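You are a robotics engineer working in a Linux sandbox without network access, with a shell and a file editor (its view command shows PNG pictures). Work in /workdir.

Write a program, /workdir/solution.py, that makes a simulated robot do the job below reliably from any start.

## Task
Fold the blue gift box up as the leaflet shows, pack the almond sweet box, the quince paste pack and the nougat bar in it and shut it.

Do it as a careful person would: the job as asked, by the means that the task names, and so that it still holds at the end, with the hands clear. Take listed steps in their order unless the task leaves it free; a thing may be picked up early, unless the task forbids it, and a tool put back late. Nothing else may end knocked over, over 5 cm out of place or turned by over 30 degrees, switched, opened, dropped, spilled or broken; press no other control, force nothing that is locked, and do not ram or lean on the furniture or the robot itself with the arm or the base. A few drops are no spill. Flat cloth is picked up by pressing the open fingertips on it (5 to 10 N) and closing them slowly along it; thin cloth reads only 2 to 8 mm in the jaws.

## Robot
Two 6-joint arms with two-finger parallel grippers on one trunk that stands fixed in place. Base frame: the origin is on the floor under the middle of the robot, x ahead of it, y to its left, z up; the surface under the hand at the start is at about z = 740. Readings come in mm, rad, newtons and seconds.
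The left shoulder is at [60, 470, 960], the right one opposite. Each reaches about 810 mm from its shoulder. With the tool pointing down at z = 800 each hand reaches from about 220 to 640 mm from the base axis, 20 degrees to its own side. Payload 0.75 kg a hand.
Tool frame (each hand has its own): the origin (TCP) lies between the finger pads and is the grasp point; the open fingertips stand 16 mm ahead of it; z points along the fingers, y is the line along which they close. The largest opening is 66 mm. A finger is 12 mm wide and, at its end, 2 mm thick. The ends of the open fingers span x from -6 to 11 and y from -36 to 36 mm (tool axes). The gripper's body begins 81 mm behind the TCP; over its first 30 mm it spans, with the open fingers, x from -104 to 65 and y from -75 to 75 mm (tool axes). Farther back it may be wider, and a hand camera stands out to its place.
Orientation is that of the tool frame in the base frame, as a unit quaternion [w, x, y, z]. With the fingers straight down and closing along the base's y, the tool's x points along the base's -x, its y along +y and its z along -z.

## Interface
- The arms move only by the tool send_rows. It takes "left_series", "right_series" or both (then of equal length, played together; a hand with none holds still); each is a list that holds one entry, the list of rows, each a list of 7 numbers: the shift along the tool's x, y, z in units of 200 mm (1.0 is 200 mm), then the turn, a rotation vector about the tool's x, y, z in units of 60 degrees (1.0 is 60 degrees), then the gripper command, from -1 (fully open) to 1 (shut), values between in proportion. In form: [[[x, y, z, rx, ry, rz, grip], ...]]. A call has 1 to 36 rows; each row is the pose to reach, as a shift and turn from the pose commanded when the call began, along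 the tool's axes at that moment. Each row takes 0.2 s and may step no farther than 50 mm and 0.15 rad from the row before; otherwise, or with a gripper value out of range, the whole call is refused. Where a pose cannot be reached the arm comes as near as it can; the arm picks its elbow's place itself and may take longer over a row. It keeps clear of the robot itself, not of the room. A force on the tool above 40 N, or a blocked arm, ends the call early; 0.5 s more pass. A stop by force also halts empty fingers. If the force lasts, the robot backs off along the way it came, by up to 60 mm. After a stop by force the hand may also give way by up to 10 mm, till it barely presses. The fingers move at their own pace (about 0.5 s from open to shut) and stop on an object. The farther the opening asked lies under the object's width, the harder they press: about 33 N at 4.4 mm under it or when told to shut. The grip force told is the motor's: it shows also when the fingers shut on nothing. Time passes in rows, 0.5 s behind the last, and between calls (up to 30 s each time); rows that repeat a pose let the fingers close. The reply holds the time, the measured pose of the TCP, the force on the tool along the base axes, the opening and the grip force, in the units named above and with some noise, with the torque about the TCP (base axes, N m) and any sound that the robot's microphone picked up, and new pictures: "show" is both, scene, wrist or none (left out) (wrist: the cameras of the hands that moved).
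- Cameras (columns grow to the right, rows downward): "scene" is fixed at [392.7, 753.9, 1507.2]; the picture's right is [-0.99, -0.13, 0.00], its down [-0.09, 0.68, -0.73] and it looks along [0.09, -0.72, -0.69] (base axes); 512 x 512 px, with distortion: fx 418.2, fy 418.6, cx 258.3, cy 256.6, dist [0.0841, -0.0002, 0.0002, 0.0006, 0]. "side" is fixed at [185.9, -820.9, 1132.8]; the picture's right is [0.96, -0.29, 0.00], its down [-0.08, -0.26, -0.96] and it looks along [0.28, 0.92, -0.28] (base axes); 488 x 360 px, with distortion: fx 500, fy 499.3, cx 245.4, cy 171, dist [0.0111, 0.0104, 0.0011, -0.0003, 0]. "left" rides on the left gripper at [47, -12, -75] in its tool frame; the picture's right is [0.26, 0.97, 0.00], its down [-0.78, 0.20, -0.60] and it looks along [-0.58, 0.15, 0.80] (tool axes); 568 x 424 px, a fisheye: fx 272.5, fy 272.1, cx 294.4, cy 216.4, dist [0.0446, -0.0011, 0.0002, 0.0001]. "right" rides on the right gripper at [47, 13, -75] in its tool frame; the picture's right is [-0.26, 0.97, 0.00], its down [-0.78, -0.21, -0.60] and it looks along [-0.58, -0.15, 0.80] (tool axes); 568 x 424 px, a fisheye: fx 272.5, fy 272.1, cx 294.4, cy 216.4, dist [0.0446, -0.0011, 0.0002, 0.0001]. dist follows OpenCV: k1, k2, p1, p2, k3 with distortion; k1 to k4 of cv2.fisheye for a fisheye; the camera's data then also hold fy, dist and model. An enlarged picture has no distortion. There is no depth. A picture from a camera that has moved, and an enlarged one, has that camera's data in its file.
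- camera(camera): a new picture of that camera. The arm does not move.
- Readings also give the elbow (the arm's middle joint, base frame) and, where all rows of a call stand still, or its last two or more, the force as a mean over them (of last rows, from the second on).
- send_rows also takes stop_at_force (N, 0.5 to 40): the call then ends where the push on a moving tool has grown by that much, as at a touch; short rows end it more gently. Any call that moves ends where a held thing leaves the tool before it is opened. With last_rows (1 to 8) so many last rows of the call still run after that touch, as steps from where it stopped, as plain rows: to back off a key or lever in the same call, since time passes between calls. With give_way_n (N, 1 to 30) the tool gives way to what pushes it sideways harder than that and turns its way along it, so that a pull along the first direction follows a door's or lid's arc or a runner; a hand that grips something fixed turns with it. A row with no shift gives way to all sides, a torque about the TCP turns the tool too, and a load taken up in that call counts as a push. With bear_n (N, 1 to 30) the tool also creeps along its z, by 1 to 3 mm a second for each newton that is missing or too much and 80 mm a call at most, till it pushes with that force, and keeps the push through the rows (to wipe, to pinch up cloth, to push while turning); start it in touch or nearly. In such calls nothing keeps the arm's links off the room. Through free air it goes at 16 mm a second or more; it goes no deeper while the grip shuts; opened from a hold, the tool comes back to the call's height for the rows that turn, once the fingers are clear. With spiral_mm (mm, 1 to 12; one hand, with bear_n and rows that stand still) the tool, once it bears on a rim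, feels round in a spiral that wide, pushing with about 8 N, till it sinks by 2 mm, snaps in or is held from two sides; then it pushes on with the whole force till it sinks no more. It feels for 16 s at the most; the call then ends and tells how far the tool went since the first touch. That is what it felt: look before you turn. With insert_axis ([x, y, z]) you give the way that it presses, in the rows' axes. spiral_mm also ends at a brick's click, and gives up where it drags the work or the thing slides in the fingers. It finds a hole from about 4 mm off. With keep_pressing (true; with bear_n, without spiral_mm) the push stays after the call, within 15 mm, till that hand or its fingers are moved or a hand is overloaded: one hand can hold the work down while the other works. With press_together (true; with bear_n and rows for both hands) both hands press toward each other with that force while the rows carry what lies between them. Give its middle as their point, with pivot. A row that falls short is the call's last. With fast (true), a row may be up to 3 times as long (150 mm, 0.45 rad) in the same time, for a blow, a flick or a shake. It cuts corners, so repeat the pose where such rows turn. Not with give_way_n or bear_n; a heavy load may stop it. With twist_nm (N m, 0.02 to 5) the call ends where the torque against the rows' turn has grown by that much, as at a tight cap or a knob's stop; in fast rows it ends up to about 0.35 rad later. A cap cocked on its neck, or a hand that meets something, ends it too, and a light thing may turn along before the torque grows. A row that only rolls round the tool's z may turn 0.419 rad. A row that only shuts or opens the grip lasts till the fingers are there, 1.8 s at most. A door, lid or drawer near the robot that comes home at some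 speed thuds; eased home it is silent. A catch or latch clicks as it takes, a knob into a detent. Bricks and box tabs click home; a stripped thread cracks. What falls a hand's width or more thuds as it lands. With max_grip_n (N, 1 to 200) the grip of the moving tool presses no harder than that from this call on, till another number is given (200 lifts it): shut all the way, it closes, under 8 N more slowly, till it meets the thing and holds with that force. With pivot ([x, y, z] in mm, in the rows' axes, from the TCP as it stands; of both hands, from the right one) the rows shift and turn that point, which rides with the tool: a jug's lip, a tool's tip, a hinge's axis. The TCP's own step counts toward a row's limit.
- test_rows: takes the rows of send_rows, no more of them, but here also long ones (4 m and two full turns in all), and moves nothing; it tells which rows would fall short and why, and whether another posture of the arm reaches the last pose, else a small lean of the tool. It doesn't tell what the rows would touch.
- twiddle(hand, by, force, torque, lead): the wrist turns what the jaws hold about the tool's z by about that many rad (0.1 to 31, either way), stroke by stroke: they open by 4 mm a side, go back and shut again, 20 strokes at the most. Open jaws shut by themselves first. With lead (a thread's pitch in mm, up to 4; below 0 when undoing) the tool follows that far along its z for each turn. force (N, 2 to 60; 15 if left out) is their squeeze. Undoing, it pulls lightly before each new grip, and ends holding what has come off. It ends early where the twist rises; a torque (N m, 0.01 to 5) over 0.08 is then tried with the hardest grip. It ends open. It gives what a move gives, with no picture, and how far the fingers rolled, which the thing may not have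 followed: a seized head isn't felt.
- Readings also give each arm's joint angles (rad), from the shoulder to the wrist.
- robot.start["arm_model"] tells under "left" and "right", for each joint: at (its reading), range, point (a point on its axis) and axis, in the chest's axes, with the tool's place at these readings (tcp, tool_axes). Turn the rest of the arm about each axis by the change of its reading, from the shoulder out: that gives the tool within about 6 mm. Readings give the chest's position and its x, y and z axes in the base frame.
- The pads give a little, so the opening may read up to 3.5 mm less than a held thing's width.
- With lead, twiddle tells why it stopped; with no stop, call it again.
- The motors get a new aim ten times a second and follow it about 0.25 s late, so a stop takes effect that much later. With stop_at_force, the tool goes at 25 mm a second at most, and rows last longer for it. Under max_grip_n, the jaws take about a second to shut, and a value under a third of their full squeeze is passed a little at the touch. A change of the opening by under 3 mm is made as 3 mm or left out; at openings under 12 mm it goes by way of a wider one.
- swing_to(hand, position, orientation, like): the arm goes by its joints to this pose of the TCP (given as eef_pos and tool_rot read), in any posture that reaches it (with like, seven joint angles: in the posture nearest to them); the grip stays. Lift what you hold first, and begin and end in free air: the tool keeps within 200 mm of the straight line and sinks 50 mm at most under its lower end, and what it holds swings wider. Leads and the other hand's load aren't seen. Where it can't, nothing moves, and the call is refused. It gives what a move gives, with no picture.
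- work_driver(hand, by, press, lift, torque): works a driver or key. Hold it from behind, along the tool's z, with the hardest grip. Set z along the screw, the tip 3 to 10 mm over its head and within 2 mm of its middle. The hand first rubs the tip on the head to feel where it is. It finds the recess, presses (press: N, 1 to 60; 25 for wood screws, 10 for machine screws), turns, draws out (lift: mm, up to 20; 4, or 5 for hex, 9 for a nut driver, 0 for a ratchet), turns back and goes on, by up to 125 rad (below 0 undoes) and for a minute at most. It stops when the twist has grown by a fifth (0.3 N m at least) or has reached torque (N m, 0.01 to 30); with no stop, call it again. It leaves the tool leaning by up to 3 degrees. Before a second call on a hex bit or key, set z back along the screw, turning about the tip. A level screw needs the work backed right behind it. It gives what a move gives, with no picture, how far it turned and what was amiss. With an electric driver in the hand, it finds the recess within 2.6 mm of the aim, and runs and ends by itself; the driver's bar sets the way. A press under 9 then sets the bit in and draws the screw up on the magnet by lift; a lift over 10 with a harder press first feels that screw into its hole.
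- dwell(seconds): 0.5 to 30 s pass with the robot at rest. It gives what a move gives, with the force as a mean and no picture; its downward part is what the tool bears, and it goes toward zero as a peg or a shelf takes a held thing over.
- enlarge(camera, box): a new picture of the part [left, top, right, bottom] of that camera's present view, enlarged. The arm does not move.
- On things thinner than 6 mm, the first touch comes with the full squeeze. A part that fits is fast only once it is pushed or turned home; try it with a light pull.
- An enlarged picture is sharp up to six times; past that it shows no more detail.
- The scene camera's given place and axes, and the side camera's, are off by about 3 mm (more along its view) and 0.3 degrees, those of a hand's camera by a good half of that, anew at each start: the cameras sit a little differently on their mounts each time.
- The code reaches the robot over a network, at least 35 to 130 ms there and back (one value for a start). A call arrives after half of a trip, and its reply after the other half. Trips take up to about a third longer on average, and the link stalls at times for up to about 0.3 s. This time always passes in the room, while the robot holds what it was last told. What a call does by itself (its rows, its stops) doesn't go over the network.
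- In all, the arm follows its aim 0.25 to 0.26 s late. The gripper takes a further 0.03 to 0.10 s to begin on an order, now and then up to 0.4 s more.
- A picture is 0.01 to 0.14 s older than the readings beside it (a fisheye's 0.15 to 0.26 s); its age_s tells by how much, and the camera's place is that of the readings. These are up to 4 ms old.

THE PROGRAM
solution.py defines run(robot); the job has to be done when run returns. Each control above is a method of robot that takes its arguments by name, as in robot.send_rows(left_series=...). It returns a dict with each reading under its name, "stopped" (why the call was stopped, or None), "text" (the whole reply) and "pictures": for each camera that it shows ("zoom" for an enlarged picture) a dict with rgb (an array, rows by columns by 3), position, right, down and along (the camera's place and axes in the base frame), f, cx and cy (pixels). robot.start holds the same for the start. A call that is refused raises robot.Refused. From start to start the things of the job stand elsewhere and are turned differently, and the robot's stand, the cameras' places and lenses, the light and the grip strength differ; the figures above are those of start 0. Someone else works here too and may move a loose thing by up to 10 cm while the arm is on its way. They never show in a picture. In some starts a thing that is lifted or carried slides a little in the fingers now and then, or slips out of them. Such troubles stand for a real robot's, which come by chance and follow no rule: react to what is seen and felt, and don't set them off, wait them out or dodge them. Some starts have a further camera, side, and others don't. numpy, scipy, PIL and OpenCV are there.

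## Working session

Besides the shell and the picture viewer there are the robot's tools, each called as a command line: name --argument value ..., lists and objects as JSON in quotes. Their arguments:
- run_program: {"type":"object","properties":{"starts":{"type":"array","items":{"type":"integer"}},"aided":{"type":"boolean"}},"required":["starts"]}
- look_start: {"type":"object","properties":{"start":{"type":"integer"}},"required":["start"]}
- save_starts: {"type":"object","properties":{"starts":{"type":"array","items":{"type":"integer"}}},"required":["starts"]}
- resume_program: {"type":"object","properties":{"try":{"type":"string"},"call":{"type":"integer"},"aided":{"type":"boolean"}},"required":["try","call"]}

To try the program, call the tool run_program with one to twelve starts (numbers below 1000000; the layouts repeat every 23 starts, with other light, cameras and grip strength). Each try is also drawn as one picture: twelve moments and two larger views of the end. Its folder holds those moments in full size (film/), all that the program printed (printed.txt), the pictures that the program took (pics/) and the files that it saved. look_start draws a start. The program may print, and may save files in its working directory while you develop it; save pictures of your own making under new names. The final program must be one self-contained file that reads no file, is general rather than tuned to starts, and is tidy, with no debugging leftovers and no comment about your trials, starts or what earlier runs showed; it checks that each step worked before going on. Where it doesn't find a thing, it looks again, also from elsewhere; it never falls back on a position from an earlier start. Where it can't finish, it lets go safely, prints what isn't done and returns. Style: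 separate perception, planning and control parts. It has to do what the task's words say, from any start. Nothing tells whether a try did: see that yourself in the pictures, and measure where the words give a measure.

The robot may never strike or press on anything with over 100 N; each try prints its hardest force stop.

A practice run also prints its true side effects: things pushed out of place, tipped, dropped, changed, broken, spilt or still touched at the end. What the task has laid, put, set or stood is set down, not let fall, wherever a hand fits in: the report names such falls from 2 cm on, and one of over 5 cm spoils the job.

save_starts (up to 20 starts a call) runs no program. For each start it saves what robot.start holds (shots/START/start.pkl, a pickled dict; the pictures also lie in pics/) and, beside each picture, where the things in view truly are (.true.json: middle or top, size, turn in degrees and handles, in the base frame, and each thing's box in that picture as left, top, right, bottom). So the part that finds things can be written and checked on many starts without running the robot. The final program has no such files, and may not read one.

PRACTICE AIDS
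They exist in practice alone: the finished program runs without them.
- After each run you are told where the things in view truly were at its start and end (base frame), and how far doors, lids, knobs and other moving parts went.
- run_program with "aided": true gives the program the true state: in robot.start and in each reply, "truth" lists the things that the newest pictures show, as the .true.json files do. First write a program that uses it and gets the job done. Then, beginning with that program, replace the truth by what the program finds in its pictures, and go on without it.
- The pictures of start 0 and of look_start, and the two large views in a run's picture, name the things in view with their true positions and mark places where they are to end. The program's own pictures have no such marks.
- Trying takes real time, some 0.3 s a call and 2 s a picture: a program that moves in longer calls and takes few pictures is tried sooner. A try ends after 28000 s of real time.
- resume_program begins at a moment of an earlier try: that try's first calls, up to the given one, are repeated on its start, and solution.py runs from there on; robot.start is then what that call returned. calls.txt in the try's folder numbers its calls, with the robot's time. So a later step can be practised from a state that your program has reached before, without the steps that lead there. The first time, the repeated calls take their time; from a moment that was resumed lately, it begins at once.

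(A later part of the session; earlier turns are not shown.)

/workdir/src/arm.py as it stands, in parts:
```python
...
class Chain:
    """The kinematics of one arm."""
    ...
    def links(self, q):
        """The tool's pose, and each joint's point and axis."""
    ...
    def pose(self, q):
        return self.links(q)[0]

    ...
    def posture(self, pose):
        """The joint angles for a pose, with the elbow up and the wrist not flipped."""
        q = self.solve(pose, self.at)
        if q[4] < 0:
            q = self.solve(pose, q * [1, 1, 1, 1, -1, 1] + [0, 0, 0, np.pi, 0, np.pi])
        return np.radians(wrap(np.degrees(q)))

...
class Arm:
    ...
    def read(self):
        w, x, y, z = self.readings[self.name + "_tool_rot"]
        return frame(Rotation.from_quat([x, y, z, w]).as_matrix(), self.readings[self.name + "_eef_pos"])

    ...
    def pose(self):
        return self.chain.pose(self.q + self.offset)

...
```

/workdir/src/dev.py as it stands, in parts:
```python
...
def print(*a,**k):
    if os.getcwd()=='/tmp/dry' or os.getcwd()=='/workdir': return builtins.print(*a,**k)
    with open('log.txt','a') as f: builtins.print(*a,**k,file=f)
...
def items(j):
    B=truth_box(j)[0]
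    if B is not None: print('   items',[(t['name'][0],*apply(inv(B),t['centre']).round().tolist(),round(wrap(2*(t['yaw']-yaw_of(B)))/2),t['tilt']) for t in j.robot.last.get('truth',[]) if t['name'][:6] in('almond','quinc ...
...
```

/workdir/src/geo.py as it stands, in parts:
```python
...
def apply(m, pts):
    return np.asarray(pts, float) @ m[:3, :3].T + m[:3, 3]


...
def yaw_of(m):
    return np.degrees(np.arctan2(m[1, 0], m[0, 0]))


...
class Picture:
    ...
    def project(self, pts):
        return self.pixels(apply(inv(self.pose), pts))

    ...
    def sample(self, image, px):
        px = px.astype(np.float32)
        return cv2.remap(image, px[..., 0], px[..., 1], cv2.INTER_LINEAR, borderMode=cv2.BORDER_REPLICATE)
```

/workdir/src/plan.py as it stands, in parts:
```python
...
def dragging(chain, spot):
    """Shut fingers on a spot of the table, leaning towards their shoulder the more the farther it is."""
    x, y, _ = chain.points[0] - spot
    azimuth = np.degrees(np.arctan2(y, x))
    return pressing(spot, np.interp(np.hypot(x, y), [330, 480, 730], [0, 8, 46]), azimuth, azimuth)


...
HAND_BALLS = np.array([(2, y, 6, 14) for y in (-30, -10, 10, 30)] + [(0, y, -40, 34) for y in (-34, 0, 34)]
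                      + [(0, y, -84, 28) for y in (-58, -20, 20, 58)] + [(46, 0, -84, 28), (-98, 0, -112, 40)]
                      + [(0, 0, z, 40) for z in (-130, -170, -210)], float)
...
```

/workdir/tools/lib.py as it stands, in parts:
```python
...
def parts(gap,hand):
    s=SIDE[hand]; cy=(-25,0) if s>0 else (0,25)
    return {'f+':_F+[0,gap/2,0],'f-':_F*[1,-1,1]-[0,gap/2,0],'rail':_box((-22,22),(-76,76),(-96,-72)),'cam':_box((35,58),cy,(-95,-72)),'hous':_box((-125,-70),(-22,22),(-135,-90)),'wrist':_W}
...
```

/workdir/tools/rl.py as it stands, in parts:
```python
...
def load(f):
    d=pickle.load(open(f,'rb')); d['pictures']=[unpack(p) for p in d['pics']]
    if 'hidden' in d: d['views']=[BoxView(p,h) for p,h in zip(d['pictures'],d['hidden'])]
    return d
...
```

```bash
cd /workdir; grep -n "" runs/074_start20/trace.txt | cut -c1-150 | sed -n '1,35p;46,61p'; grep -n "drag" runs/074_start13/trace.txt | cut -c1-130; cat runs/074_start20/printed.txt | head -30 | cut -c1-300
```

```text
1:#55 drag:7 l [170  88   9] e [0 0 0] F [ 0 -1  2] g0/25.7 dB [0 0 0]  
2:#56 drag:8 l [170  88   5] e [0 0 2] F [ 1  2 16] g0/26.0 dB [0 0 0]  
3:#57 drag:8 l [170  88   5] e [0 0 2] F [ 3  6 17] g0/25.5 dB [0 0 0]  
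4:#59 drag:7 r [  -1 -111   10] e [ 0  0 -1] F [-3  1  2] g0/25.9 dB [0 0 0]  
5:#60 drag:8 r [   2 -112    8] e [1 0 3] F [-7  1 14] g0/26.0 dB [0 0 0]  
6:#61 drag:8 r [   1 -112    8] e [1 0 2] F [-7  1 17] g0/25.9 dB [0 0 0]  
7:#74 drag:7 l [116  72  10] e [0 0 1] F [1 0 2] g0/25.6 dB [2 1 0]  
8:#75 drag:8 l [115  72   6] e [0 0 2] F [ 0  2 16] g0/25.9 dB [2 1 0]  
9:#76 drag:8 l [115  72   6] e [0 0 2] F [-5  3 16] g0/26.2 dB [2 1 0]  
10:#78 drag:7 r [   3 -181   11] e [ 0 -1  1] F [0 1 2] g0/26.1 dB [2 1 0]  
11:#79 drag:8 r [   1 -181    6] e [-1 -1  2] F [ -6 -11  17] g0/26.0 dB [2 1 0]  
12:#80 drag:8 r [   1 -181    6] e [-1 -1  2] F [-3 -6 19] g0/25.9 dB [2 1 0]  
13:#93 pry:8 l [  0 190  10] e [ 0 -2  0] F [1 1 1] g66/0.1 dB [1 0 0]  
14:#96 pry:11 l [  2 193   4] e [2 1 2] F [ 0  0 12] g66/0.1 dB [1 0 0]  
15:#97 pry:11 l [  2 193   4] e [2 1 2] F [ 1  2 26] g66/0.0 dB [1 0 0]  
16:#98 pry:12 l [  2 193   4] e [2 4 2] F [-1  3 25] g65/6.7 dB [1 1 0]  
17:#99 pry:15 l [  2 182  10] e [ 2 -8 -1] F [ 0 -4 20] g38/0.1 dB [1 4 0]  
18:#100 pry:15 l [ -7 179   9] e [ -7   1 -20] F [-3  3  3] g0/26.3 dB [-5 16  0]  
19:#101 pry:15 l [ -9 190   5] e [ -8   2 -10] F [ 2 -3  1] g0/25.8 dB [-4 16  0]  
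20:#102 pry:16 l [  1 197  18] e [1 8 3] F [-3  2  2] g66/0.1 dB [ 5 -6  0]  
21:#103 pry:17 l [  0 157 112] e [0 2 1] F [-1  0 -4] g66/0.1 dB [ 5 -9  0]  
22:#113 pry:8 l [  0 192  11] e [0 1 1] F [2 0 2] g66/0.0 dB [2 1 0]  
23:#114 pry:11 l [  0 191   3] e [0 0 2] F [-2  1 19] g66/0.0 dB [2 1 0]  
24:#115 pry:11 l [  0 191   3] e [0 0 2] F [-9  2 24] g66/0.0 dB [2 1 0]  
25:#116 pry:12 l [  0 192   4] e [0 3 2] F [-8  5 26] g65/6.1 dB [2 2 0]  
26:#117 pry:15 l [  1 183  10] e [ 0 -7 -1] F [-5 -2 20] g44/0.2 dB [2 3 0]  
27:#118 pry:15 l [ -5 178  12] e [ -5   1 -16] F [-4  4  3] g9/0.0 dB [ 0 14  0]  
28:#119 pry:15 l [ -5 190   7] e [-4  2 -8] F [ 5 -2 -4] g0/25.6 dB [ 0 14  0]  
29:#120 pry:16 l [  1 194  18] e [1 4 3] F [-3  3  2] g66/0.0 dB [  6 -10   1]  
30:#121 pry:17 l [  1 155 110] e [1 0 0] F [ 0  1 -3] g66/0.1 dB [  6 -10   1]  
31:#131 drag:7 l [176  88  12] e [0 0 1] F [1 0 2] g0/24.9 dB [1 1 0]  
32:#132 drag:8 l [175  88   7] e [0 0 2] F [-4  3 14] g0/25.1 dB [1 1 0]  
33:#133 drag:8 l [175  88   7] e [0 0 2] F [-3  1 19] g0/25.0 dB [1 1 0]  
34:#135 drag:7 r [  38 -130   12] e [ 1 -1  1] F [1 2 2] g0/22.7 dB [1 1 0]  
35:#136 drag:8 r [  37 -131    7] e [ 1 -1  2] F [-2 -9 17] g0/22.4 dB [1 1 0]  
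46:#168 pry:8 l [  1 192  11] e [1 0 2] F [1 0 1] g66/0.0 dB [2 1 0]  
47:#170 pry:11 l [ -1 190   3] e [-1 -1  2] F [-2  0 22] g66/0.0 dB [2 1 0]  
48:#171 pry:11 l [ -1 190   3] e [-1 -1  2] F [-7  0 22] g66/0.1 dB [2 1 0]  
49:#172 pry:12 l [ -1 190   3] e [-1  1  2] F [-7  3 24] g62/8.6 dB [2 3 0]  
50:#173 pry:15 l [ -1 189  13] e [-1  1  2] F [-9  3 24] g61/7.0 dB [2 3 0]  LI=17
51:#174 pry:15 l [  0 177  29] e [0 0 1] F [-7  3 26] g59/9.9 dB [2 3 0]  LI=57
52:#175 pry:15 l [  0 189  17] e [0 2 2] F [2 0 9] g57/9.6 dB [2 2 0]  LI=26
53:#176 pry:16 l [  0 191  18] e [0 2 2] F [-2  1 13] g65/0.2 dB [2 2 0]  LI=24
54:#177 pry:17 l [  1 155 110] e [ 1  0 -1] F [ 0  1 -3] g66/0.1 dB [2 2 0]  
55:#187 pry:8 l [   0 -191   10] e [0 0 0] F [1 0 2] g66/0.1 dB [2 1 0]  
56:#188 pry:11 l [   0 -191    4] e [0 0 2] F [-6  9 18] g66/0.1 dB [2 1 0]  
57:#189 pry:11 l [   0 -191    4] e [0 0 2] F [-1  4 24] g66/0.1 dB [2 1 0]  
58:#190 pry:12 l [   0 -190    4] e [ 0 -1  2] F [ 4 -6 13] g60/8.0 dB [ 1 -1  0]  
59:#191 pry:15 l [   0 -188   13] e [0 0 3] F [ 4 -5 16] g60/6.5 dB [ 2  0 -1]  RI=15 RR=2
60:#192 pry:15 l [   1 -176   30] e [1 0 3] F [-1  3 30] g57/8.4 dB [ 1 -1  0]  RI=55 RR=-0
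61:#193 pry:15 l [   2 -189   17] e [ 2 -2  3] F [-3  3 20] g57/6.9 dB [ 0 -2  1]  RI=27 RR=-2
1:#55 drag:7 l [173  88  10] e [-2  0 -1] F [-2  1  3] g0/18.7 dB [0 0 0]  
2:#56 drag:8 l [174  88   5] e [-1  0  0] F [-6  3 11] g0/18.6 dB [ 1  0 -1]  
3:#57 drag:8 l [175  88   4] e [-1  0 -1] F [-6  1 18] g0/18.1 dB [ 1  0 -1]  
4:#59 drag:7 r [  36 -129   10] e [0 3 1] F [-1  1  2] g0/18.7 dB [ 1  0 -1]  
5:#60 drag:8 r [  36 -131    5] e [0 0 1] F [-1 -1 17] g0/18.9 dB [ 1  0 -1]  
6:#61 drag:8 r [  36 -131    5] e [0 0 1] F [-3 -5 14] g0/19.1 dB [ 1  0 -1]  
7:#74 drag:7 l [174  88  12] e [-2  0  1] F [2 0 2] g0/18.8 dB [1 1 0]  
8:#75 drag:8 l [174  89   4] e [-1  1  0] F [-8  3 13] g0/19.0 dB [2 1 0]  
9:#76 drag:8 l [174  89   4] e [-1  1  0] F [-10   4  18] g0/19.6 dB [2 0 0]  
10:#78 drag:7 r [  38 -131   10] e [ 1 -1  0] F [ 0 -1  2] g0/18.6 dB [2 0 0]  
11:#79 drag:8 r [  38 -131    6] e [ 1 -1  1] F [-1 -3 14] g0/19.1 dB [2 0 0]  
12:#80 drag:8 r [  38 -131    6] e [ 1 -1  1] F [ -4 -10  15] g0/18.8 dB [2 0 0]  
31:#131 drag:7 l [116  72  10] e [ 0 -1  0] F [ 1 -1  2] g0/17.6 dB [1 0 0]  
32:#132 drag:8 l [116  73   4] e [-1  1  0] F [ 0  0 13] g0/18.1 dB [1 0 0]  
33:#133 drag:8 l [116  73   3] e [-1  1  0] F [-9  3 16] g0/17.6 dB [1 0 0]  
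34:#135 drag:7 r [-44 -69  11] e [ 1 -1 -1] F [ 1 -6  2] g0/19.1 dB [1 0 0]  
35:#136 drag:8 r [-45 -68   7] e [0 0 1] F [ -2 -14  14] g0/19.0 dB [1 0 0]  
36:#137 drag:8 r [-45 -67   7] e [0 0 1] F [ 0 -3 17] g0/18.7 dB [ 2  1 -1]  
37:#150 drag:7 l [170  90   9] e [0 0 0] F [ 1 -1  2] g0/18.8 dB [ 0 -1  0]  
38:#151 drag:8 l [170  92   3] e [0 2 0] F [ 1  5 11] g0/18.9 dB [ 0 -1  0]  
39:#152 drag:8 l [170  92   3] e [0 2 0] F [ 1  6 18] g0/18.8 dB [ 0 -1  0]  
40:#154 drag:7 r [-42 -75  12] e [-1  0 -1] F [-9  4  3] g0/19.1 dB [ 0 -1  0]  
41:#155 drag:8 r [-41 -76   8] e [ 0 -1  1] F [-7  2 13] g0/18.2 dB [ 0 -1  0]  
42:#156 drag:8 r [-41 -76   8] e [ 0 -1  1] F [-8  4 18] g0/18.4 dB [ 0 -1  0]  
stage 1 ["Trying to fold the panel 'front': the box seems to have been moved", 'TROUBLE the box cannot be brought to where the hands reach it']
```

View /workdir/runs/074_start20/film.png

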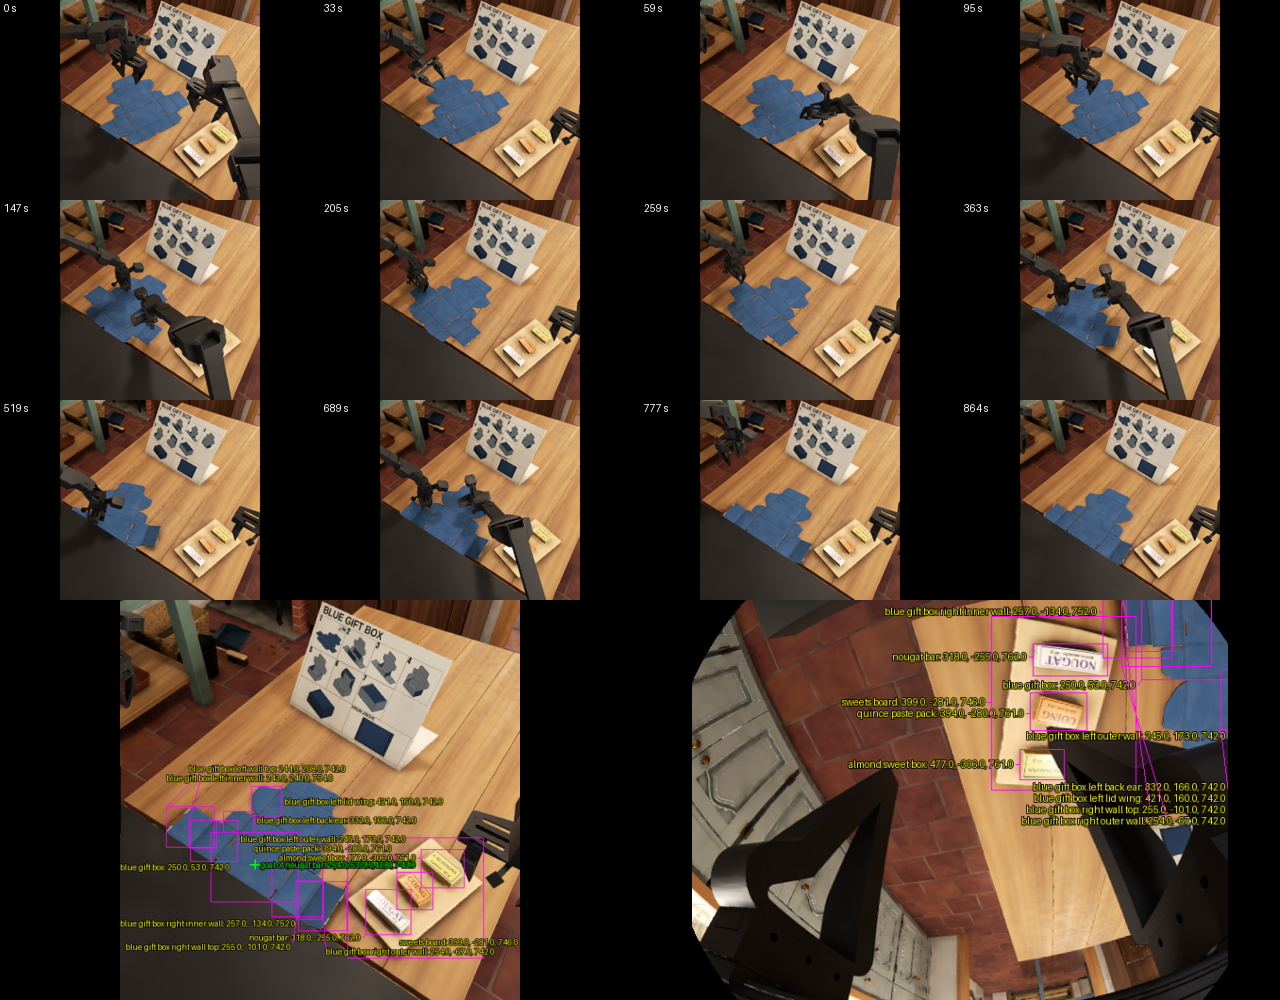

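```bash
cd /workdir; for d in runs/073_start* runs/074_start*; do echo -n "$(basename $d): "; grep -A1 "pry:12" $d/trace.txt | grep -v "^--" | awk '{for(i=1;i<=NF;i++) if($i ~ /^g[0-9]/) printf "%s%s", $i, ($2=="pry:12"?">":"  ")}' | sed -e 's/\/[0-9.]*//g'; echo; done; grep -h "out of reach\|would" runs/07[34]_start*/log.txt | sed -e 's/^ *! [0-9]* //' | cut -c1-20 | sort | uniq -c; grep -l "out of reach" runs/07[1234]_start*/log.txt; grep -rh "the arm would mee" runs/*/printed.txt | cut -c1-260 | sed -e 's/.*the arm would/the arm would/' | sort | uniq -c | sort -rn | head
```

```text
073_start10: g60>g60  g60>g59  g61>g61  g56>g56  
073_start12: g63>g60  g61>g60  g61>g61  g57>g56  
073_start7: g60>g59  g62>g62  g62>g62  g56>g56  
073_start9: g65>g44  g59>g59  g60>g60  g60>g60  g56>g56  
074_start11: g61>g61  g59>g59  g60>g60  g56>g56  
074_start13: g63>g60  g60>g59  g61>g61  g57>g56  
074_start14: g61>g61  g59>g59  g61>g61  g58>g57  
074_start15: g59>g59  g62>g61  g61>g61  g60>g60  g56>g56  
074_start16: g60>g60  g58>g58  g60>g60  g56>g56  
074_start17: g60>g60  g62>g62  g62>g61  g56>g56  
074_start20: g65>g38  g65>g44  g65>g37  g62>g61  g60>g60  
074_start22: g60>g59  g61>g61  g61>g61  g57>g56  
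074_start3: g65>g44  g63>g48  g64>g41  g59>g59  g61>g60  g62>g62  g56>g55  
074_start4: g60>g59  g61>g60  g61>g61  g56>g56  
074_start5: g60>g60  g61>g61  g61>g61  g56>g56  
074_start6: g60>g59  g63>g63  g60>g60  g60>g60  g56>g55  
     18 left hand out of rea
      8 right hand out of re
runs/071_start3/log.txt
runs/071_start5/log.txt
runs/071_start6/log.txt
runs/073_start10/log.txt
runs/074_start20/log.txt
      1 the arm would meet the robot's body; short by 15.0 mm and 0.0 rad)
      1 the arm would meet the robot's body; short by 13.0 mm and 0.017 rad)
```

```bash
cd /workdir; cat tools/dry.py; cat tools/h.py; cat tools/lib.py
```

```text
"""kinematic dry run of solution.py (dev only): reach, limits, table/platform/hand clearance"""
import pickle,sys,os,base64,inspect
exec(open('/workdir/tools/srch.py').read())
from scipy.spatial import cKDTree
ns={'__name__':'sol'}; exec(compile(open('/workdir/solution.py').read(),'solution.py','exec'),ns)
class Mock:
    class Refused(Exception): pass
    def __init__(s):
        s.start=dict(ST); s.t=0; s.n=0
        if ns.get('STATE'):
            _,st,arms,start,rd=pickle.loads(base64.b64decode(ns['STATE'])); s.start.update(rd); s.start.update({k:v for k,v in start.items() if k!='pictures'}); s.off={h:arms[h]['offset'] for h in HANDS}
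        else: s.off={h:np.zeros(6) for h in HANDS}
        s.ch={h:Chain(s.start['arm_model'][h],np.array(s.start['chest position'])) for h in HANDS}
        s.q={h:np.array(s.start[h+'_joint angles'])[[0,1,3,4,5,6]] for h in HANDS}; s.cmd={h:s.ch[h].pose(s.q[h]) for h in HANDS}; s.gap={h:66 for h in HANDS}
        s.start.pop('truth',None); s.key=None; s.board=float(os.environ.get('BOARD',10))
    def out(s):
        o={'time_s':s.t,'stopped':None,'text':'','pictures':ST['pictures']}
        for h in HANDS:
            P=s.ch[h].pose(s.q[h]); o[h+'_eef_pos']=P[:3,3]; o[h+'_tool_rot']=np.roll(Rotation.from_matrix(P[:3,:3]).as_quat(),1)
            o[h+'_joint angles']=np.insert(s.q[h],2,0); o[h+'_finger_gap']=s.gap[h]; o[h+'_wrist_force']=[0,0,0]; o[h+'_grasp_force']=0
        return o
    def body(s,h):
        P,pts,_=s.ch[h].links(s.q[h]+s.off[h]); G={k:apply(P,v[::3]) for k,v in parts(s.gap[h],h).items()}
        G['fore']=np.array([pts[2]*a+pts[4]*(1-a) for a in np.linspace(0,1,15)]); return G
    def send_rows(s,**kw):
        s.n+=1; bad={}
        def flag(k,v):
            bad[k]=min(bad.get(k,1e9),v)
        for h in HANDS:
            if h+'_series' not in kw: continue
            rows=kw[h+'_series'][0]; assert len(rows)<=36; base=s.cmd[h]; o=s.body('left' if h=='right' else 'right'); tr={k:cKDTree(v) for k,v in o.items()}
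            for r in rows:
                P=base@frame(rot_of(np.array(r[3:6])*np.pi/3),np.array(r[:3])*200); q=s.ch[h].solve(P,s.q[h]); s.gap[h]=max(2,(1-r[6])*33)
                if not s.ch[h].reaches(P,q): flag(h+' UNREACH q%s'%np.degrees(q).round(-1).astype(int),0)
                if np.abs(q-s.q[h]).max()>.45: flag(h+' jump J5=%d'%np.degrees(q[4]).round(-1),-np.degrees(np.abs(q-s.q[h]).max()))
                s.q[h]=q; s.cmd[h]=P; s.t+=.2
                for k,X in s.body(h).items():
                    rr=32 if k=='fore' else 0
                    if k[:2] not in('f+','f-') and X[:,2].min()-rr<752: flag(f'{h} {k}/table',X[:,2].min()-rr-740)
                    d=np.hypot(np.maximum(X[:,0]-PLAT[0],0),np.maximum(X[:,2]-PLAT[1],0)).min()-rr
                    if d<25: flag(f'{h} {k}/plat',d)
                    j=ns['JOB']
                    if k[:2] not in('f+','f-'):
                        key=str(j.angles)
                        if s.key!=key: s.key,s.tree=key,cloud([j.angles]) if any(abs(a)>3 for a in j.angles.values()) else None
                        if s.tree is not None:
                            d,i=s.tree.query(apply(inv(j.box),X)); i=i[d.argmin()]; d=d.min()-rr
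                            if d<10: flag(f'{h} {k}/{CLOUDN[i]}',d)
                    d=np.hypot(np.maximum(X[:,1]-s.board,0),np.maximum(X[:,2]-772,0)).min()
                    if d<8: flag(f'{h} {k}/board',d)
                    for k2,t in tr.items():
                        d=t.query(X)[0].min()-rr-(32 if k2=='fore' else 0)
                        if d<25: flag(f'{h} {k}/other {k2}',d)
        s.t+=.5
        if bad: print('   DRY',[f.function+':%d'%(f.lineno-f.frame.f_code.co_firstlineno) for f in inspect.stack(0) if f.function not in('send_rows','send','move','g','run','<module>','shift','travel','call','approach','fly')][:2],' | '.join(f'{k} {v:.0f}' for k,v in list(bad.items())[:5]))
        return s.out()
    def __getattr__(s,k): return lambda **kw: s.out()
os.makedirs('/tmp/dry',exist_ok=True); os.chdir('/tmp/dry')
ns['STIFFNESS']=ns['STIFFNESS']*(1 if '-k' in sys.argv else 1e6)
ns['sync']=lambda j,**k:None
def _look(j):
    if j.holder is j.left: j.let_go()
    for g in list(ns['box_views'](j.left.chain,j.right.goal,j.box,j.angles))[:int(os.environ.get('VIEWS',2))]: j.fly(j.left,g,gap=66)
    j.angles={k:np.float64(v) for k,v in j.angles.items()}; j.seen=dict(j.angles)
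ns['Hands'].look=_look; ns['Hands'].glance=lambda *a,**k:None; ns['record']=lambda *a,**k:None
def _survey(j):
    j.box=on_table(*eval(os.environ.get('AT','377,130,0'))); j.stations=ns['stations_for'](j.box)
    if 'OFF' in os.environ:
        for k,v in j.stations.items(): v[-1]=tuple(np.array(v[-1])+eval(os.environ['OFF']))
    return True
ns['Steps'].survey=_survey
_pr=ns['Steps'].press_rim
def _press(j,s): _pr(j,s); j.link.clicks+=1
ns['Steps'].is_packed=lambda j,n:n in j.contents
ns['Steps'].press_rim=_press
_take=ns['Arm'].jaws
ns['Steps'].holds=lambda j,n:True
def _spot(p,name,place,*a,**k):
    j=ns['JOB']; return 0.9,ns['true_item'](j,name)[0]
ns['spot_item']=_spot
ns['locate_item']=lambda p,name,g,*a,**k:g[0]
if '-v' not in sys.argv: ns['say']=lambda j,arm,tag='',*a,**k:print(tag,end='; ')
if 'UPTO' in os.environ: ns['experiment']=lambda j:ns['stages'](j,int(os.environ['UPTO']))
LOG=[]
if 'LOG' in os.environ:
    _mv=ns['Arm'].move
    def mv(self,goals,*a,**k):
        G=[goals] if isinstance(goals,np.ndarray) else list(goals); fs=[f.function for f in inspect.stack(0)][1:]; j=ns['JOB']
        if not {'_look','park','find','drag'}&set(fs):
            if 'fly' in fs: G=G[-1:]
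            B=j.box
            if 'slide' in fs[:1]: G=G[-1:]; B=ns['levelled'](G[0]@inv(inspect.stack(0)[1].frame.f_locals['hold']))
            name=[f for f in fs if f not in('move','fly','approach','through','settle','lift_off','take','release','lead_box','make_room','let_go')][0]
            st=min(ns['STATIONS'],key=lambda n:apart(B,on_table(*ns['STATIONS'][n][-1])))
            for g in G[::2]+G[-1:]:
                if np.linalg.norm((inv(B)@g)[:2,3])<(150 if name=='pack' else 900): LOG.append((st,self.name,name,inv(B)@g))
        return _mv(self,goals,*a,**k)
    ns['Arm'].move=mv
if 'FORCE' in os.environ:
    K=np.array([80,180,180,60,80,30])*1e3; _lead=ns['Arm'].lead
    def lead(self,poses,pushes):
        out,lag=_lead(self,poses,pushes); q=self.q; F=[]
        for P,C,push in zip(poses,out,pushes):
            q=self.chain.solve(P,q); qc=self.chain.solve(C,q); _,pts,ax=self.chain.links(q)
            F.append(np.linalg.solve(np.hstack([np.cross(ax,P[:3,3]-pts),ax]),K*(qc-q))[:3]+push)
        n=np.linalg.norm(F,axis=1); i=n.argmax()
        if n[i]>float(os.environ['FORCE']): print('FORCE',[f.function+':%d'%(f.lineno-f.frame.f_code.co_firstlineno) for f in inspect.stack(0) if f.function not in('lead','move','through')][:2],self.name,'row',i,'of',len(n),F[i].round(),round(n[i]),'push',np.round(pushes[i]))
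        return out,lag
    ns['Arm'].lead=lead
import atexit; atexit.register(lambda: LOG and pickle.dump(LOG,open('/tmp/log.pkl','wb')))
m=Mock(); ns['run'](m); print('\ntime',m.t)
exec(open('/workdir/tools/srch.py').read())
import json,glob
PLAT=(170,890)
base={'front':90,'back':89,**{f'{s} {n}':90 for s in HANDS for n in('outer','rim','inner','front ear','back ear')}}
def run(seq,B,h):
    c=CH[h]; q=c.posture(B@seq[0]); Q=[]; ok=True; R=[]
    for P in seq:
        q=c.solve(B@P,q); Q.append(q); ok&=c.reaches(B@P,q); p=c.links(q)[1]; R.append(np.linalg.norm(p[4]-p[1]))
    Q=np.degrees(Q); return f'{"" if ok else "X"} j4 {Q[:,3].min():.0f}..{Q[:,3].max():.0f} j5 {Q[:,4].min():.0f}..{Q[:,4].max():.0f} j6 {Q[:,5].min():.0f}..{Q[:,5].max():.0f} r{max(R):.0f}'
def things(n):
    T={}
    for f in glob.glob(f'/workdir/shots/{n}/**/*.true.json',recursive=True):
        d=json.load(open(f))
        for t in (d if isinstance(d,list) else d['things']): T[t['name']]=t
    return T
"""exec the parts into one namespace + clearance model (dev only)"""
import os,pickle
for _f in ('geo','see','track','item','arm','plan'):
    if os.path.exists(f'/workdir/src/{_f}.py'): exec(compile(open(f'/workdir/src/{_f}.py').read(),_f,'exec'))
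np.set_printoptions(precision=1,suppress=True,linewidth=200)
ST=pickle.load(open('/workdir/shots/0/start.pkl','rb'))
CH={h:Chain(ST['arm_model'][h],np.array([0,0,960.])) for h in HANDS}
def _box(x,y,z,d=6):
    g=[np.linspace(a,b,max(2,int((b-a)/d)+1)) for a,b in(x,y,z)]; P=np.stack(np.meshgrid(*g),-1).reshape(-1,3)
    return P[((P==P.min(0))|(P==P.max(0))).any(1)]
def _finger():
    P=[]
    for z in np.arange(16,-73,-3.):
        w=np.interp(z,[-72,-48,16],[27,27,6]); t=np.interp(z,[-72,-35,16],[25,24,1.8])
        c=np.interp(z,[-48,16],[0,2.6])
        for x in np.linspace(-w,w,max(3,int(w/2))): P+=[(x+c,0,z),(x+c,t,z)]
        for y in np.linspace(0,t,max(2,int(t/4))): P+=[(w+c,y,z),(c-w,y,z)]
    return np.array(P)
_F=_finger(); _a=np.linspace(0,6.28,20)
_W=np.array([(36*np.cos(a),36*np.sin(a),z) for a in _a for z in np.arange(-96,-240,-10)])
def parts(gap,hand):
    s=SIDE[hand]; cy=(-25,0) if s>0 else (0,25)
    return {'f+':_F+[0,gap/2,0],'f-':_F*[1,-1,1]-[0,gap/2,0],'rail':_box((-22,22),(-76,76),(-96,-72)),'cam':_box((35,58),cy,(-95,-72)),'hous':_box((-125,-70),(-22,22),(-135,-90)),'wrist':_W}
def poly_d(o,P):
    a=o; b=np.roll(o,-1,0); d=b-a; t=np.clip(((P[:,None]-a)*d).sum(-1)/np.maximum((d*d).sum(-1),1e-9),0,1)
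    dist=np.linalg.norm(P[:,None]-a-t[...,None]*d,axis=-1).min(1)
    c=((a[:,1]>P[:,None,1])!=(b[:,1]>P[:,None,1]))&(P[:,None,0]<a[:,0]+(P[:,None,1]-a[:,1])*d[:,0]/np.where(d[:,1]==0,1e-9,d[:,1]))
    return np.where(c.sum(1)%2==1,0,dist)
def short(n): return ''.join(w[0] for w in n.split()).upper() if ' ' in n else n
def clear(hand,P,gap,angles,B,other=None,lim=12):
    """P in box frame. other=(hand,P,gap)"""
    out=[]; F=fold(angles); W=B@P; q=CH[hand].posture(W); ok=CH[hand].reaches(W,q); pts=CH[hand].links(q)[1]
    G={k:apply(P,v) for k,v in parts(gap,hand).items()}
    G['fore']=apply(inv(B),np.array([pts[2]*s+pts[4]*(1-s) for s in np.linspace(0,1,15)]))
    for k,X in G.items():
        r=32 if k=='fore' else 0
        if X[:,2].min()-r<lim: out.append('%s/table %.0f'%(k,X[:,2].min()-r))
        Xw=apply(B,X); d=np.linalg.norm(np.stack([np.maximum(Xw[:,0]-PLAT[0],0),np.maximum(Xw[:,2]-PLAT[1],0)]),axis=0).min()-r
        if d<25: out.append('%s/plat %.0f'%(k,d))
        for n,(_,_,_,o) in PANELS.items():
            L=apply(inv(F[n]),X); near=(np.abs(L[:,2]-1.5)<lim+2+r)&(L[:,:2]>o.min(0)-lim-r).all(1)&(L[:,:2]<o.max(0)+lim+r).all(1)
            if near.any():
                L=L[near]; d=np.hypot(poly_d(o,L[:,:2]),L[:,2]-1.5).min()-1.5-r
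                if d<lim and (np.abs(F[n]-np.eye(4)).max()>1e-6): out.append('%s/%s %.0f'%(k,short(n),d))
    if other:
        from scipy.spatial import cKDTree
        for k2,v in parts(other[2],other[0]).items():
            t=cKDTree(apply(other[1],v))
            for k,X in G.items():
                d=t.query(X)[0].min()-(32 if k=='fore' else 0)
                if d<30: out.append('%s/O%s %.0f'%(k,k2,d))
    return ('' if ok else 'UNREACH ')+'q%s r%.0f '%(np.degrees(q).round().astype(int),np.linalg.norm(pts[4]-pts[1]))+' '.join(out)
PLAT=(150,890)
```

```bash
cd /workdir; head -16 runs/074_start3/log.txt | cut -c1-120; grep "pry:1[125]" runs/074_start3/trace.txt | head -22 | cut -c1-120; head -9 runs/073_start9/log.txt | cut -c1-120; cat > /tmp/a.py <<'E'
exec(open('/workdir/tools/rl.py').read().split("if __name__")[0])
rows=[]
for run,n in (('074_start20',89),('074_start3',None),('073_start9',None)):
    fs=sorted(glob.glob(f'/workdir/runs/{run}/look_*.pkl'))
    f=fs[2] if n is None else f'/workdir/runs/{run}/look_{n:04d}.pkl'
    d=load(f); p=d['pictures'][1]; B=d['box']; print(f,B[:2,3],yaw_of(B))
    u,v=np.meshgrid(np.arange(-100,100,.5),np.arange(130,330,.5))
    px=p.project(apply(B,np.stack([u,v,0*u],-1))); im=p.sample(p.rgb,px)[...,::-1].copy()
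    cv2.circle(im,(200,int((224.5-130)*2)),3,(0,0,255),-1); rows.append(im)
cv2.imwrite('/workdir/view/m.png',np.hstack(rows))
E
python3 /tmp/a.py
```

```text
views 14 [4.5 1.9 2.6 5.  2.9 3.9 3.3 0.9 1.9 3.5 1.7 1.  3.6 2. ] [336.9 276.7] 20.6
#51 337,275,21 0.98 G [8.8 1.  0.4] e(0 0 -0) 
== 0 t=98
#70 341,256,3 0.99  e(-1 0 0) 
#90 348,248,4 0.98  e(-0 0 -0) 
#110 352,244,4 0.99  e(-1 1 -0) 
#129 357,240,4 0.99  e(-0 1 -0) 
#148 342,252,2 0.99  e(-0 0 -0) 
#166 342,253,2 0.99  e(-1 0 -0) LI=22
#184 341,255,2 0.98  e(-1 1 -0) RI=21
#203 380,169,81 0.98  e(-0 1 -0) 
#222 380,165,88 0.98  e(0 1 -0) 
#242 380,166,88 0.98  e(0 0 -0) front=21
#260 381,166,88 0.98  e(0 1 0) tuck=23
== 1 t=436
#282 380,167,88 0.98  e(-0 1 -0) front=94 LFE=-37
#77 pry:11 l [  0 192   2] e [0 0 0] F [2 0 8] g66/0.0 dB [1 0 0]  
#78 pry:11 l [  0 192   2] e [0 1 0] F [-2  0 26] g66/0.0 dB [1 0 0]  
#79 pry:12 l [  0 193   2] e [0 3 0] F [-2  6 25] g65/6.7 dB [1 1 0]  
#80 pry:15 l [  1 184   8] e [ 0 -5 -3] F [-2 -4 18] g44/0.0 dB [0 2 0]  
#81 pry:15 l [ -2 176  13] e [ -2  -2 -15] F [-3  2  2] g11/0.1 dB [-2 10  0]  
#82 pry:15 l [ -7 190   7] e [-7  2 -8] F [ 3 -2 -4] g0/5.5 dB [-2 10  0]  
#97 pry:11 l [  1 191   2] e [ 1 -1  0] F [ 1 -1 14] g66/0.1 dB [0 0 0]  
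#98 pry:11 l [  1 191   2] e [ 1 -1  0] F [ 1 -2 20] g66/0.1 dB [0 0 0]  
#99 pry:12 l [  0 192   2] e [0 3 0] F [ 0  5 21] g63/5.2 dB [0 2 0]  
#100 pry:15 l [  1 186   9] e [ 1 -3 -2] F [-3 -2 13] g48/0.2 dB [0 3 0]  LI=2
#101 pry:15 l [  0 175  15] e [  0  -2 -13] F [-2  3  2] g16/0.1 dB [0 9 0]  
#102 pry:15 l [ -4 189   8] e [-4  2 -7] F [ 2 -2 -4] g0/0.0 dB [0 9 0]  
#116 pry:11 l [ -1 191   2] e [-1  0  0] F [ 0  0 17] g66/0.2 dB [ 1 -1  0]  
#117 pry:11 l [  0 192   1] e [0 0 0] F [-1  0 24] g65/0.0 dB [ 1 -1  0]  
#118 pry:12 l [  0 192   2] e [0 3 0] F [-4  5 22] g64/6.2 dB [1 0 0]  
#119 pry:15 l [  0 184   8] e [ 0 -5 -3] F [-1 -3 13] g41/0.9 dB [0 3 0]  
#120 pry:15 l [ -2 176  15] e [ -2  -2 -13] F [-3  3  3] g11/0.0 dB [-2 12  0]  
#121 pry:15 l [ -6 190   8] e [-6  1 -7] F [ 3 -2 -3] g0/3.0 dB [-2 12  0]  
#153 pry:11 l [ -1 192   2] e [-1  0  0] F [-1 -1 18] g66/0.6 dB [0 0 0]  
#154 pry:11 l [ -1 192   2] e [-1  0  0] F [-6  2 22] g66/0.1 dB [0 0 0]  
#155 pry:12 l [  0 190   1] e [0 1 0] F [-5  3 23] g59/8.8 dB [1 1 0]  
#156 pry:15 l [  0 189  11] e [0 2 0] F [-7  4 27] g59/6.9 dB [1 1 0]  LI=16
views 13 [3.9 2.  1.9 2.7 1.4 2.3 1.7 3.8 5.3 3.4 2.1 5.8 3.7] [326.8  50.3] 23.6
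#51 328,51,24 0.98 G [-5.2 -0.2 -0.5] e(0 0 -0) 
== 0 t=96
#70 343,146,-11 0.99  e(-2 -0 0) 
#88 347,134,-11 0.98  e(-2 -0 -0) 
#107 342,156,-15 0.99  e(-1 -0 0) 
#126 343,157,-14 0.98  e(-2 0 -0) LI=22
#145 343,157,-14 0.98  e(-2 -0 -0) RI=23
   stop 156 row 19 (right hand): the force on the tool passed its limit at 4
/workdir/runs/074_start20/look_0089.pkl [342.4 156.2] -13.012563496294023
/workdir/runs/074_start3/look_0090.pkl [348.  248.1] 3.813064684126581
/workdir/runs/073_start9/look_0088.pkl [348.5 133.6] -10.898574545050902
```

View /workdir/view/m.png

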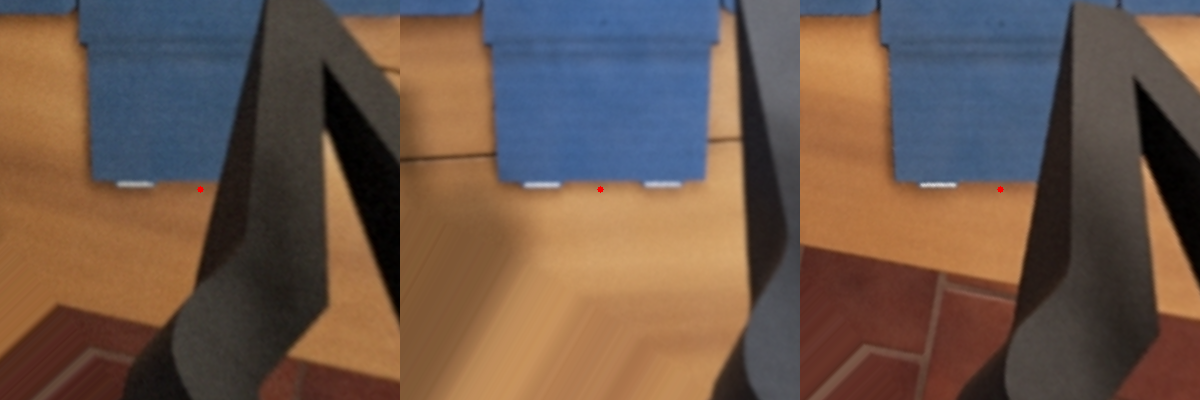

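```bash
cd /workdir; for d in 071_start3 071_start5 071_start6 073_start10; do echo == $d; grep -B1 "out of reach" runs/$d/log.txt | cut -c1-110 | head -6; for n in $(grep "out of reach" runs/$d/log.txt | awk '{print $2}' | head -2); do grep "^#$n " runs/$d/trace.txt 2>/dev/null | cut -c1-110; done; done; grep -rh -B2 "the arm would meet the robot" runs/*/printed.txt | cut -c1-200 | head
cat > /tmp/b.py <<'E'
exec(open('/workdir/tools/h.py').read())
def stand(P): 
    X=apply(P,HAND_BALLS[:,:3]); return (X[:,0]-HAND_BALLS[:,3]).min()
for run,n in (('074_start20',201),('074_start13',127),('073_start9',145)):
    _,st,arms,start,rd=pickle.load(open(f'/workdir/runs/{run}/state_{n:04d}.pkl','rb'))
    B=st['box']; c=Chain(start['arm_model']['right'],np.array(start['chest position'])); off=arms['right']['offset']
    P=dragging(c,apply(B,(-46,-73,3))); q=c.posture(P)-off; R=c.pose(q)
    print(run,B[:2,3],yaw_of(B),'off',np.degrees(off),'true',stand(P),'read',stand(R),R[:3,3],c.links(q)[1][[2,4]], start['chest position'])
    for k,v in parts(0,'right').items(): X=apply(R,v); print('   ',k,X[X[:,0].argmin()])
E
python3 /tmp/b.py
```

```text
== 071_start3
== 0 t=97
   ! 62 right hand out of reach, approached as far as the arm can: row 2 (row 2: the arm would mee
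== 071_start5
#804 through:2 l [-13.2 -20.1 103.9] F [3 2 7] g49/6.6 dB [  0 -29 -13] t23 back=91 LW=143 lid=9 tuck=123
   ! 805 left hand out of reach, approached as far as the arm can: row 2 (row 2: the arm would meet
== 071_start6
== 0 t=94
   ! 62 right hand out of reach, approached as far as the arm can: row 7 (row 7: the arm would mee
== 073_start10
#107 331,230,4 0.99  e(-0 -1 -0) RI=22
   ! 117 right hand out of reach, approached as far as the arm can: row 1 (row 1: the arm would mee
#117 drag:8 r [-43 -68   8] e [1 1 1] F [-2 -6 15] g0/25.8 dB [1 1 0]  
#58 up l [173.9  27.3  62.5] F [ 0  0 -4] g66 dB [ 18  97 -31]  
== saved y90 at call 58 t=105.6
   ! 60 right hand out of reach, approached as far as the arm can: row 1 (row 1: the arm would meet the robot's body; short by 13.0 mm and 0.017 rad)
--
#157 fold_ear:12 l [ 38.  -56.4  42. ] F [-5  1  1] g0 dB [-17  11  -2] t30 back=62 front=85 LBE=-6 LFE=67 lid=-50 RBE=-6 RFE=-37 RI=23
#158 fold_ear:13 l [ 24.1 -85.4  43.9] F [-5  3  1] g0 dB [-17  11  -2] t30 back=62 front=85 LBE=-6 LFE=67 lid=-50 RBE=-6 RFE=-37 RI=23
   ! 161 left hand out of reach, approached as far as the arm can: row 30 (row 30: the arm would meet the robot's body; short by 15.0 mm and 0.0 rad)
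074_start20 [343.6 146.7] -13.302881707957486 off [-2.2 -0.7  0.4  2.8  3.   4.8] true 186.76811799150065 read 168.67688109982333 [268.1 102.1 760.7] [[ 149.6 -218.  1108.5]
 [ 231.9   13.1  935.8]] [-0.1, 0.1, 960.0]
    f+ [226.4  53.1 808.2]
    f- [250.6  47.2 810.2]
    rail [173.3  58.3 828.4]
    cam [216.7  15.6 814.5]
    hous [234.3 107.6 910.5]
    wrist [189.9  -2.4 960.6]
074_start13 [342.  156.3] -14.6195440423776 off [-1.  -0.4  0.1  4.   1.   0.4] true 183.08510003152017 read 176.16469037226415 [275.5 101.5 759.6] [[ 152.3 -217.3 1105.4]
 [ 237.2   15.   935.5]] [-0.1, -0.1, 960.1]
    f+ [231.7  55.2 807.9]
    f- [255.5  47.7 809.4]
    rail [179.5  64.  829.2]
    cam [219.7  18.5 814.5]
    hous [245.3 109.  910.1]
    wrist [194.8   2.1 961.1]
073_start9 [342.9 157. ] -14.394576863620596 off [-0.7 -1.   0.7  3.2  1.5  0.7] true 184.08795275040575 read 180.95634888897783 [280.1 103.5 756.6] [[ 155.2 -216.3 1101.6]
 [ 241.8   15.2  931.7]] [0.1, -0.0, 959.8]
    f+ [236.1  57.2 804.6]
    f- [259.8  49.4 805.9]
    rail [184.1  66.2 826.3]
    cam [223.7  20.5 810.8]
    hous [250.8 109.6 907.3]
    wrist [199.5   2.6 957.3]
```

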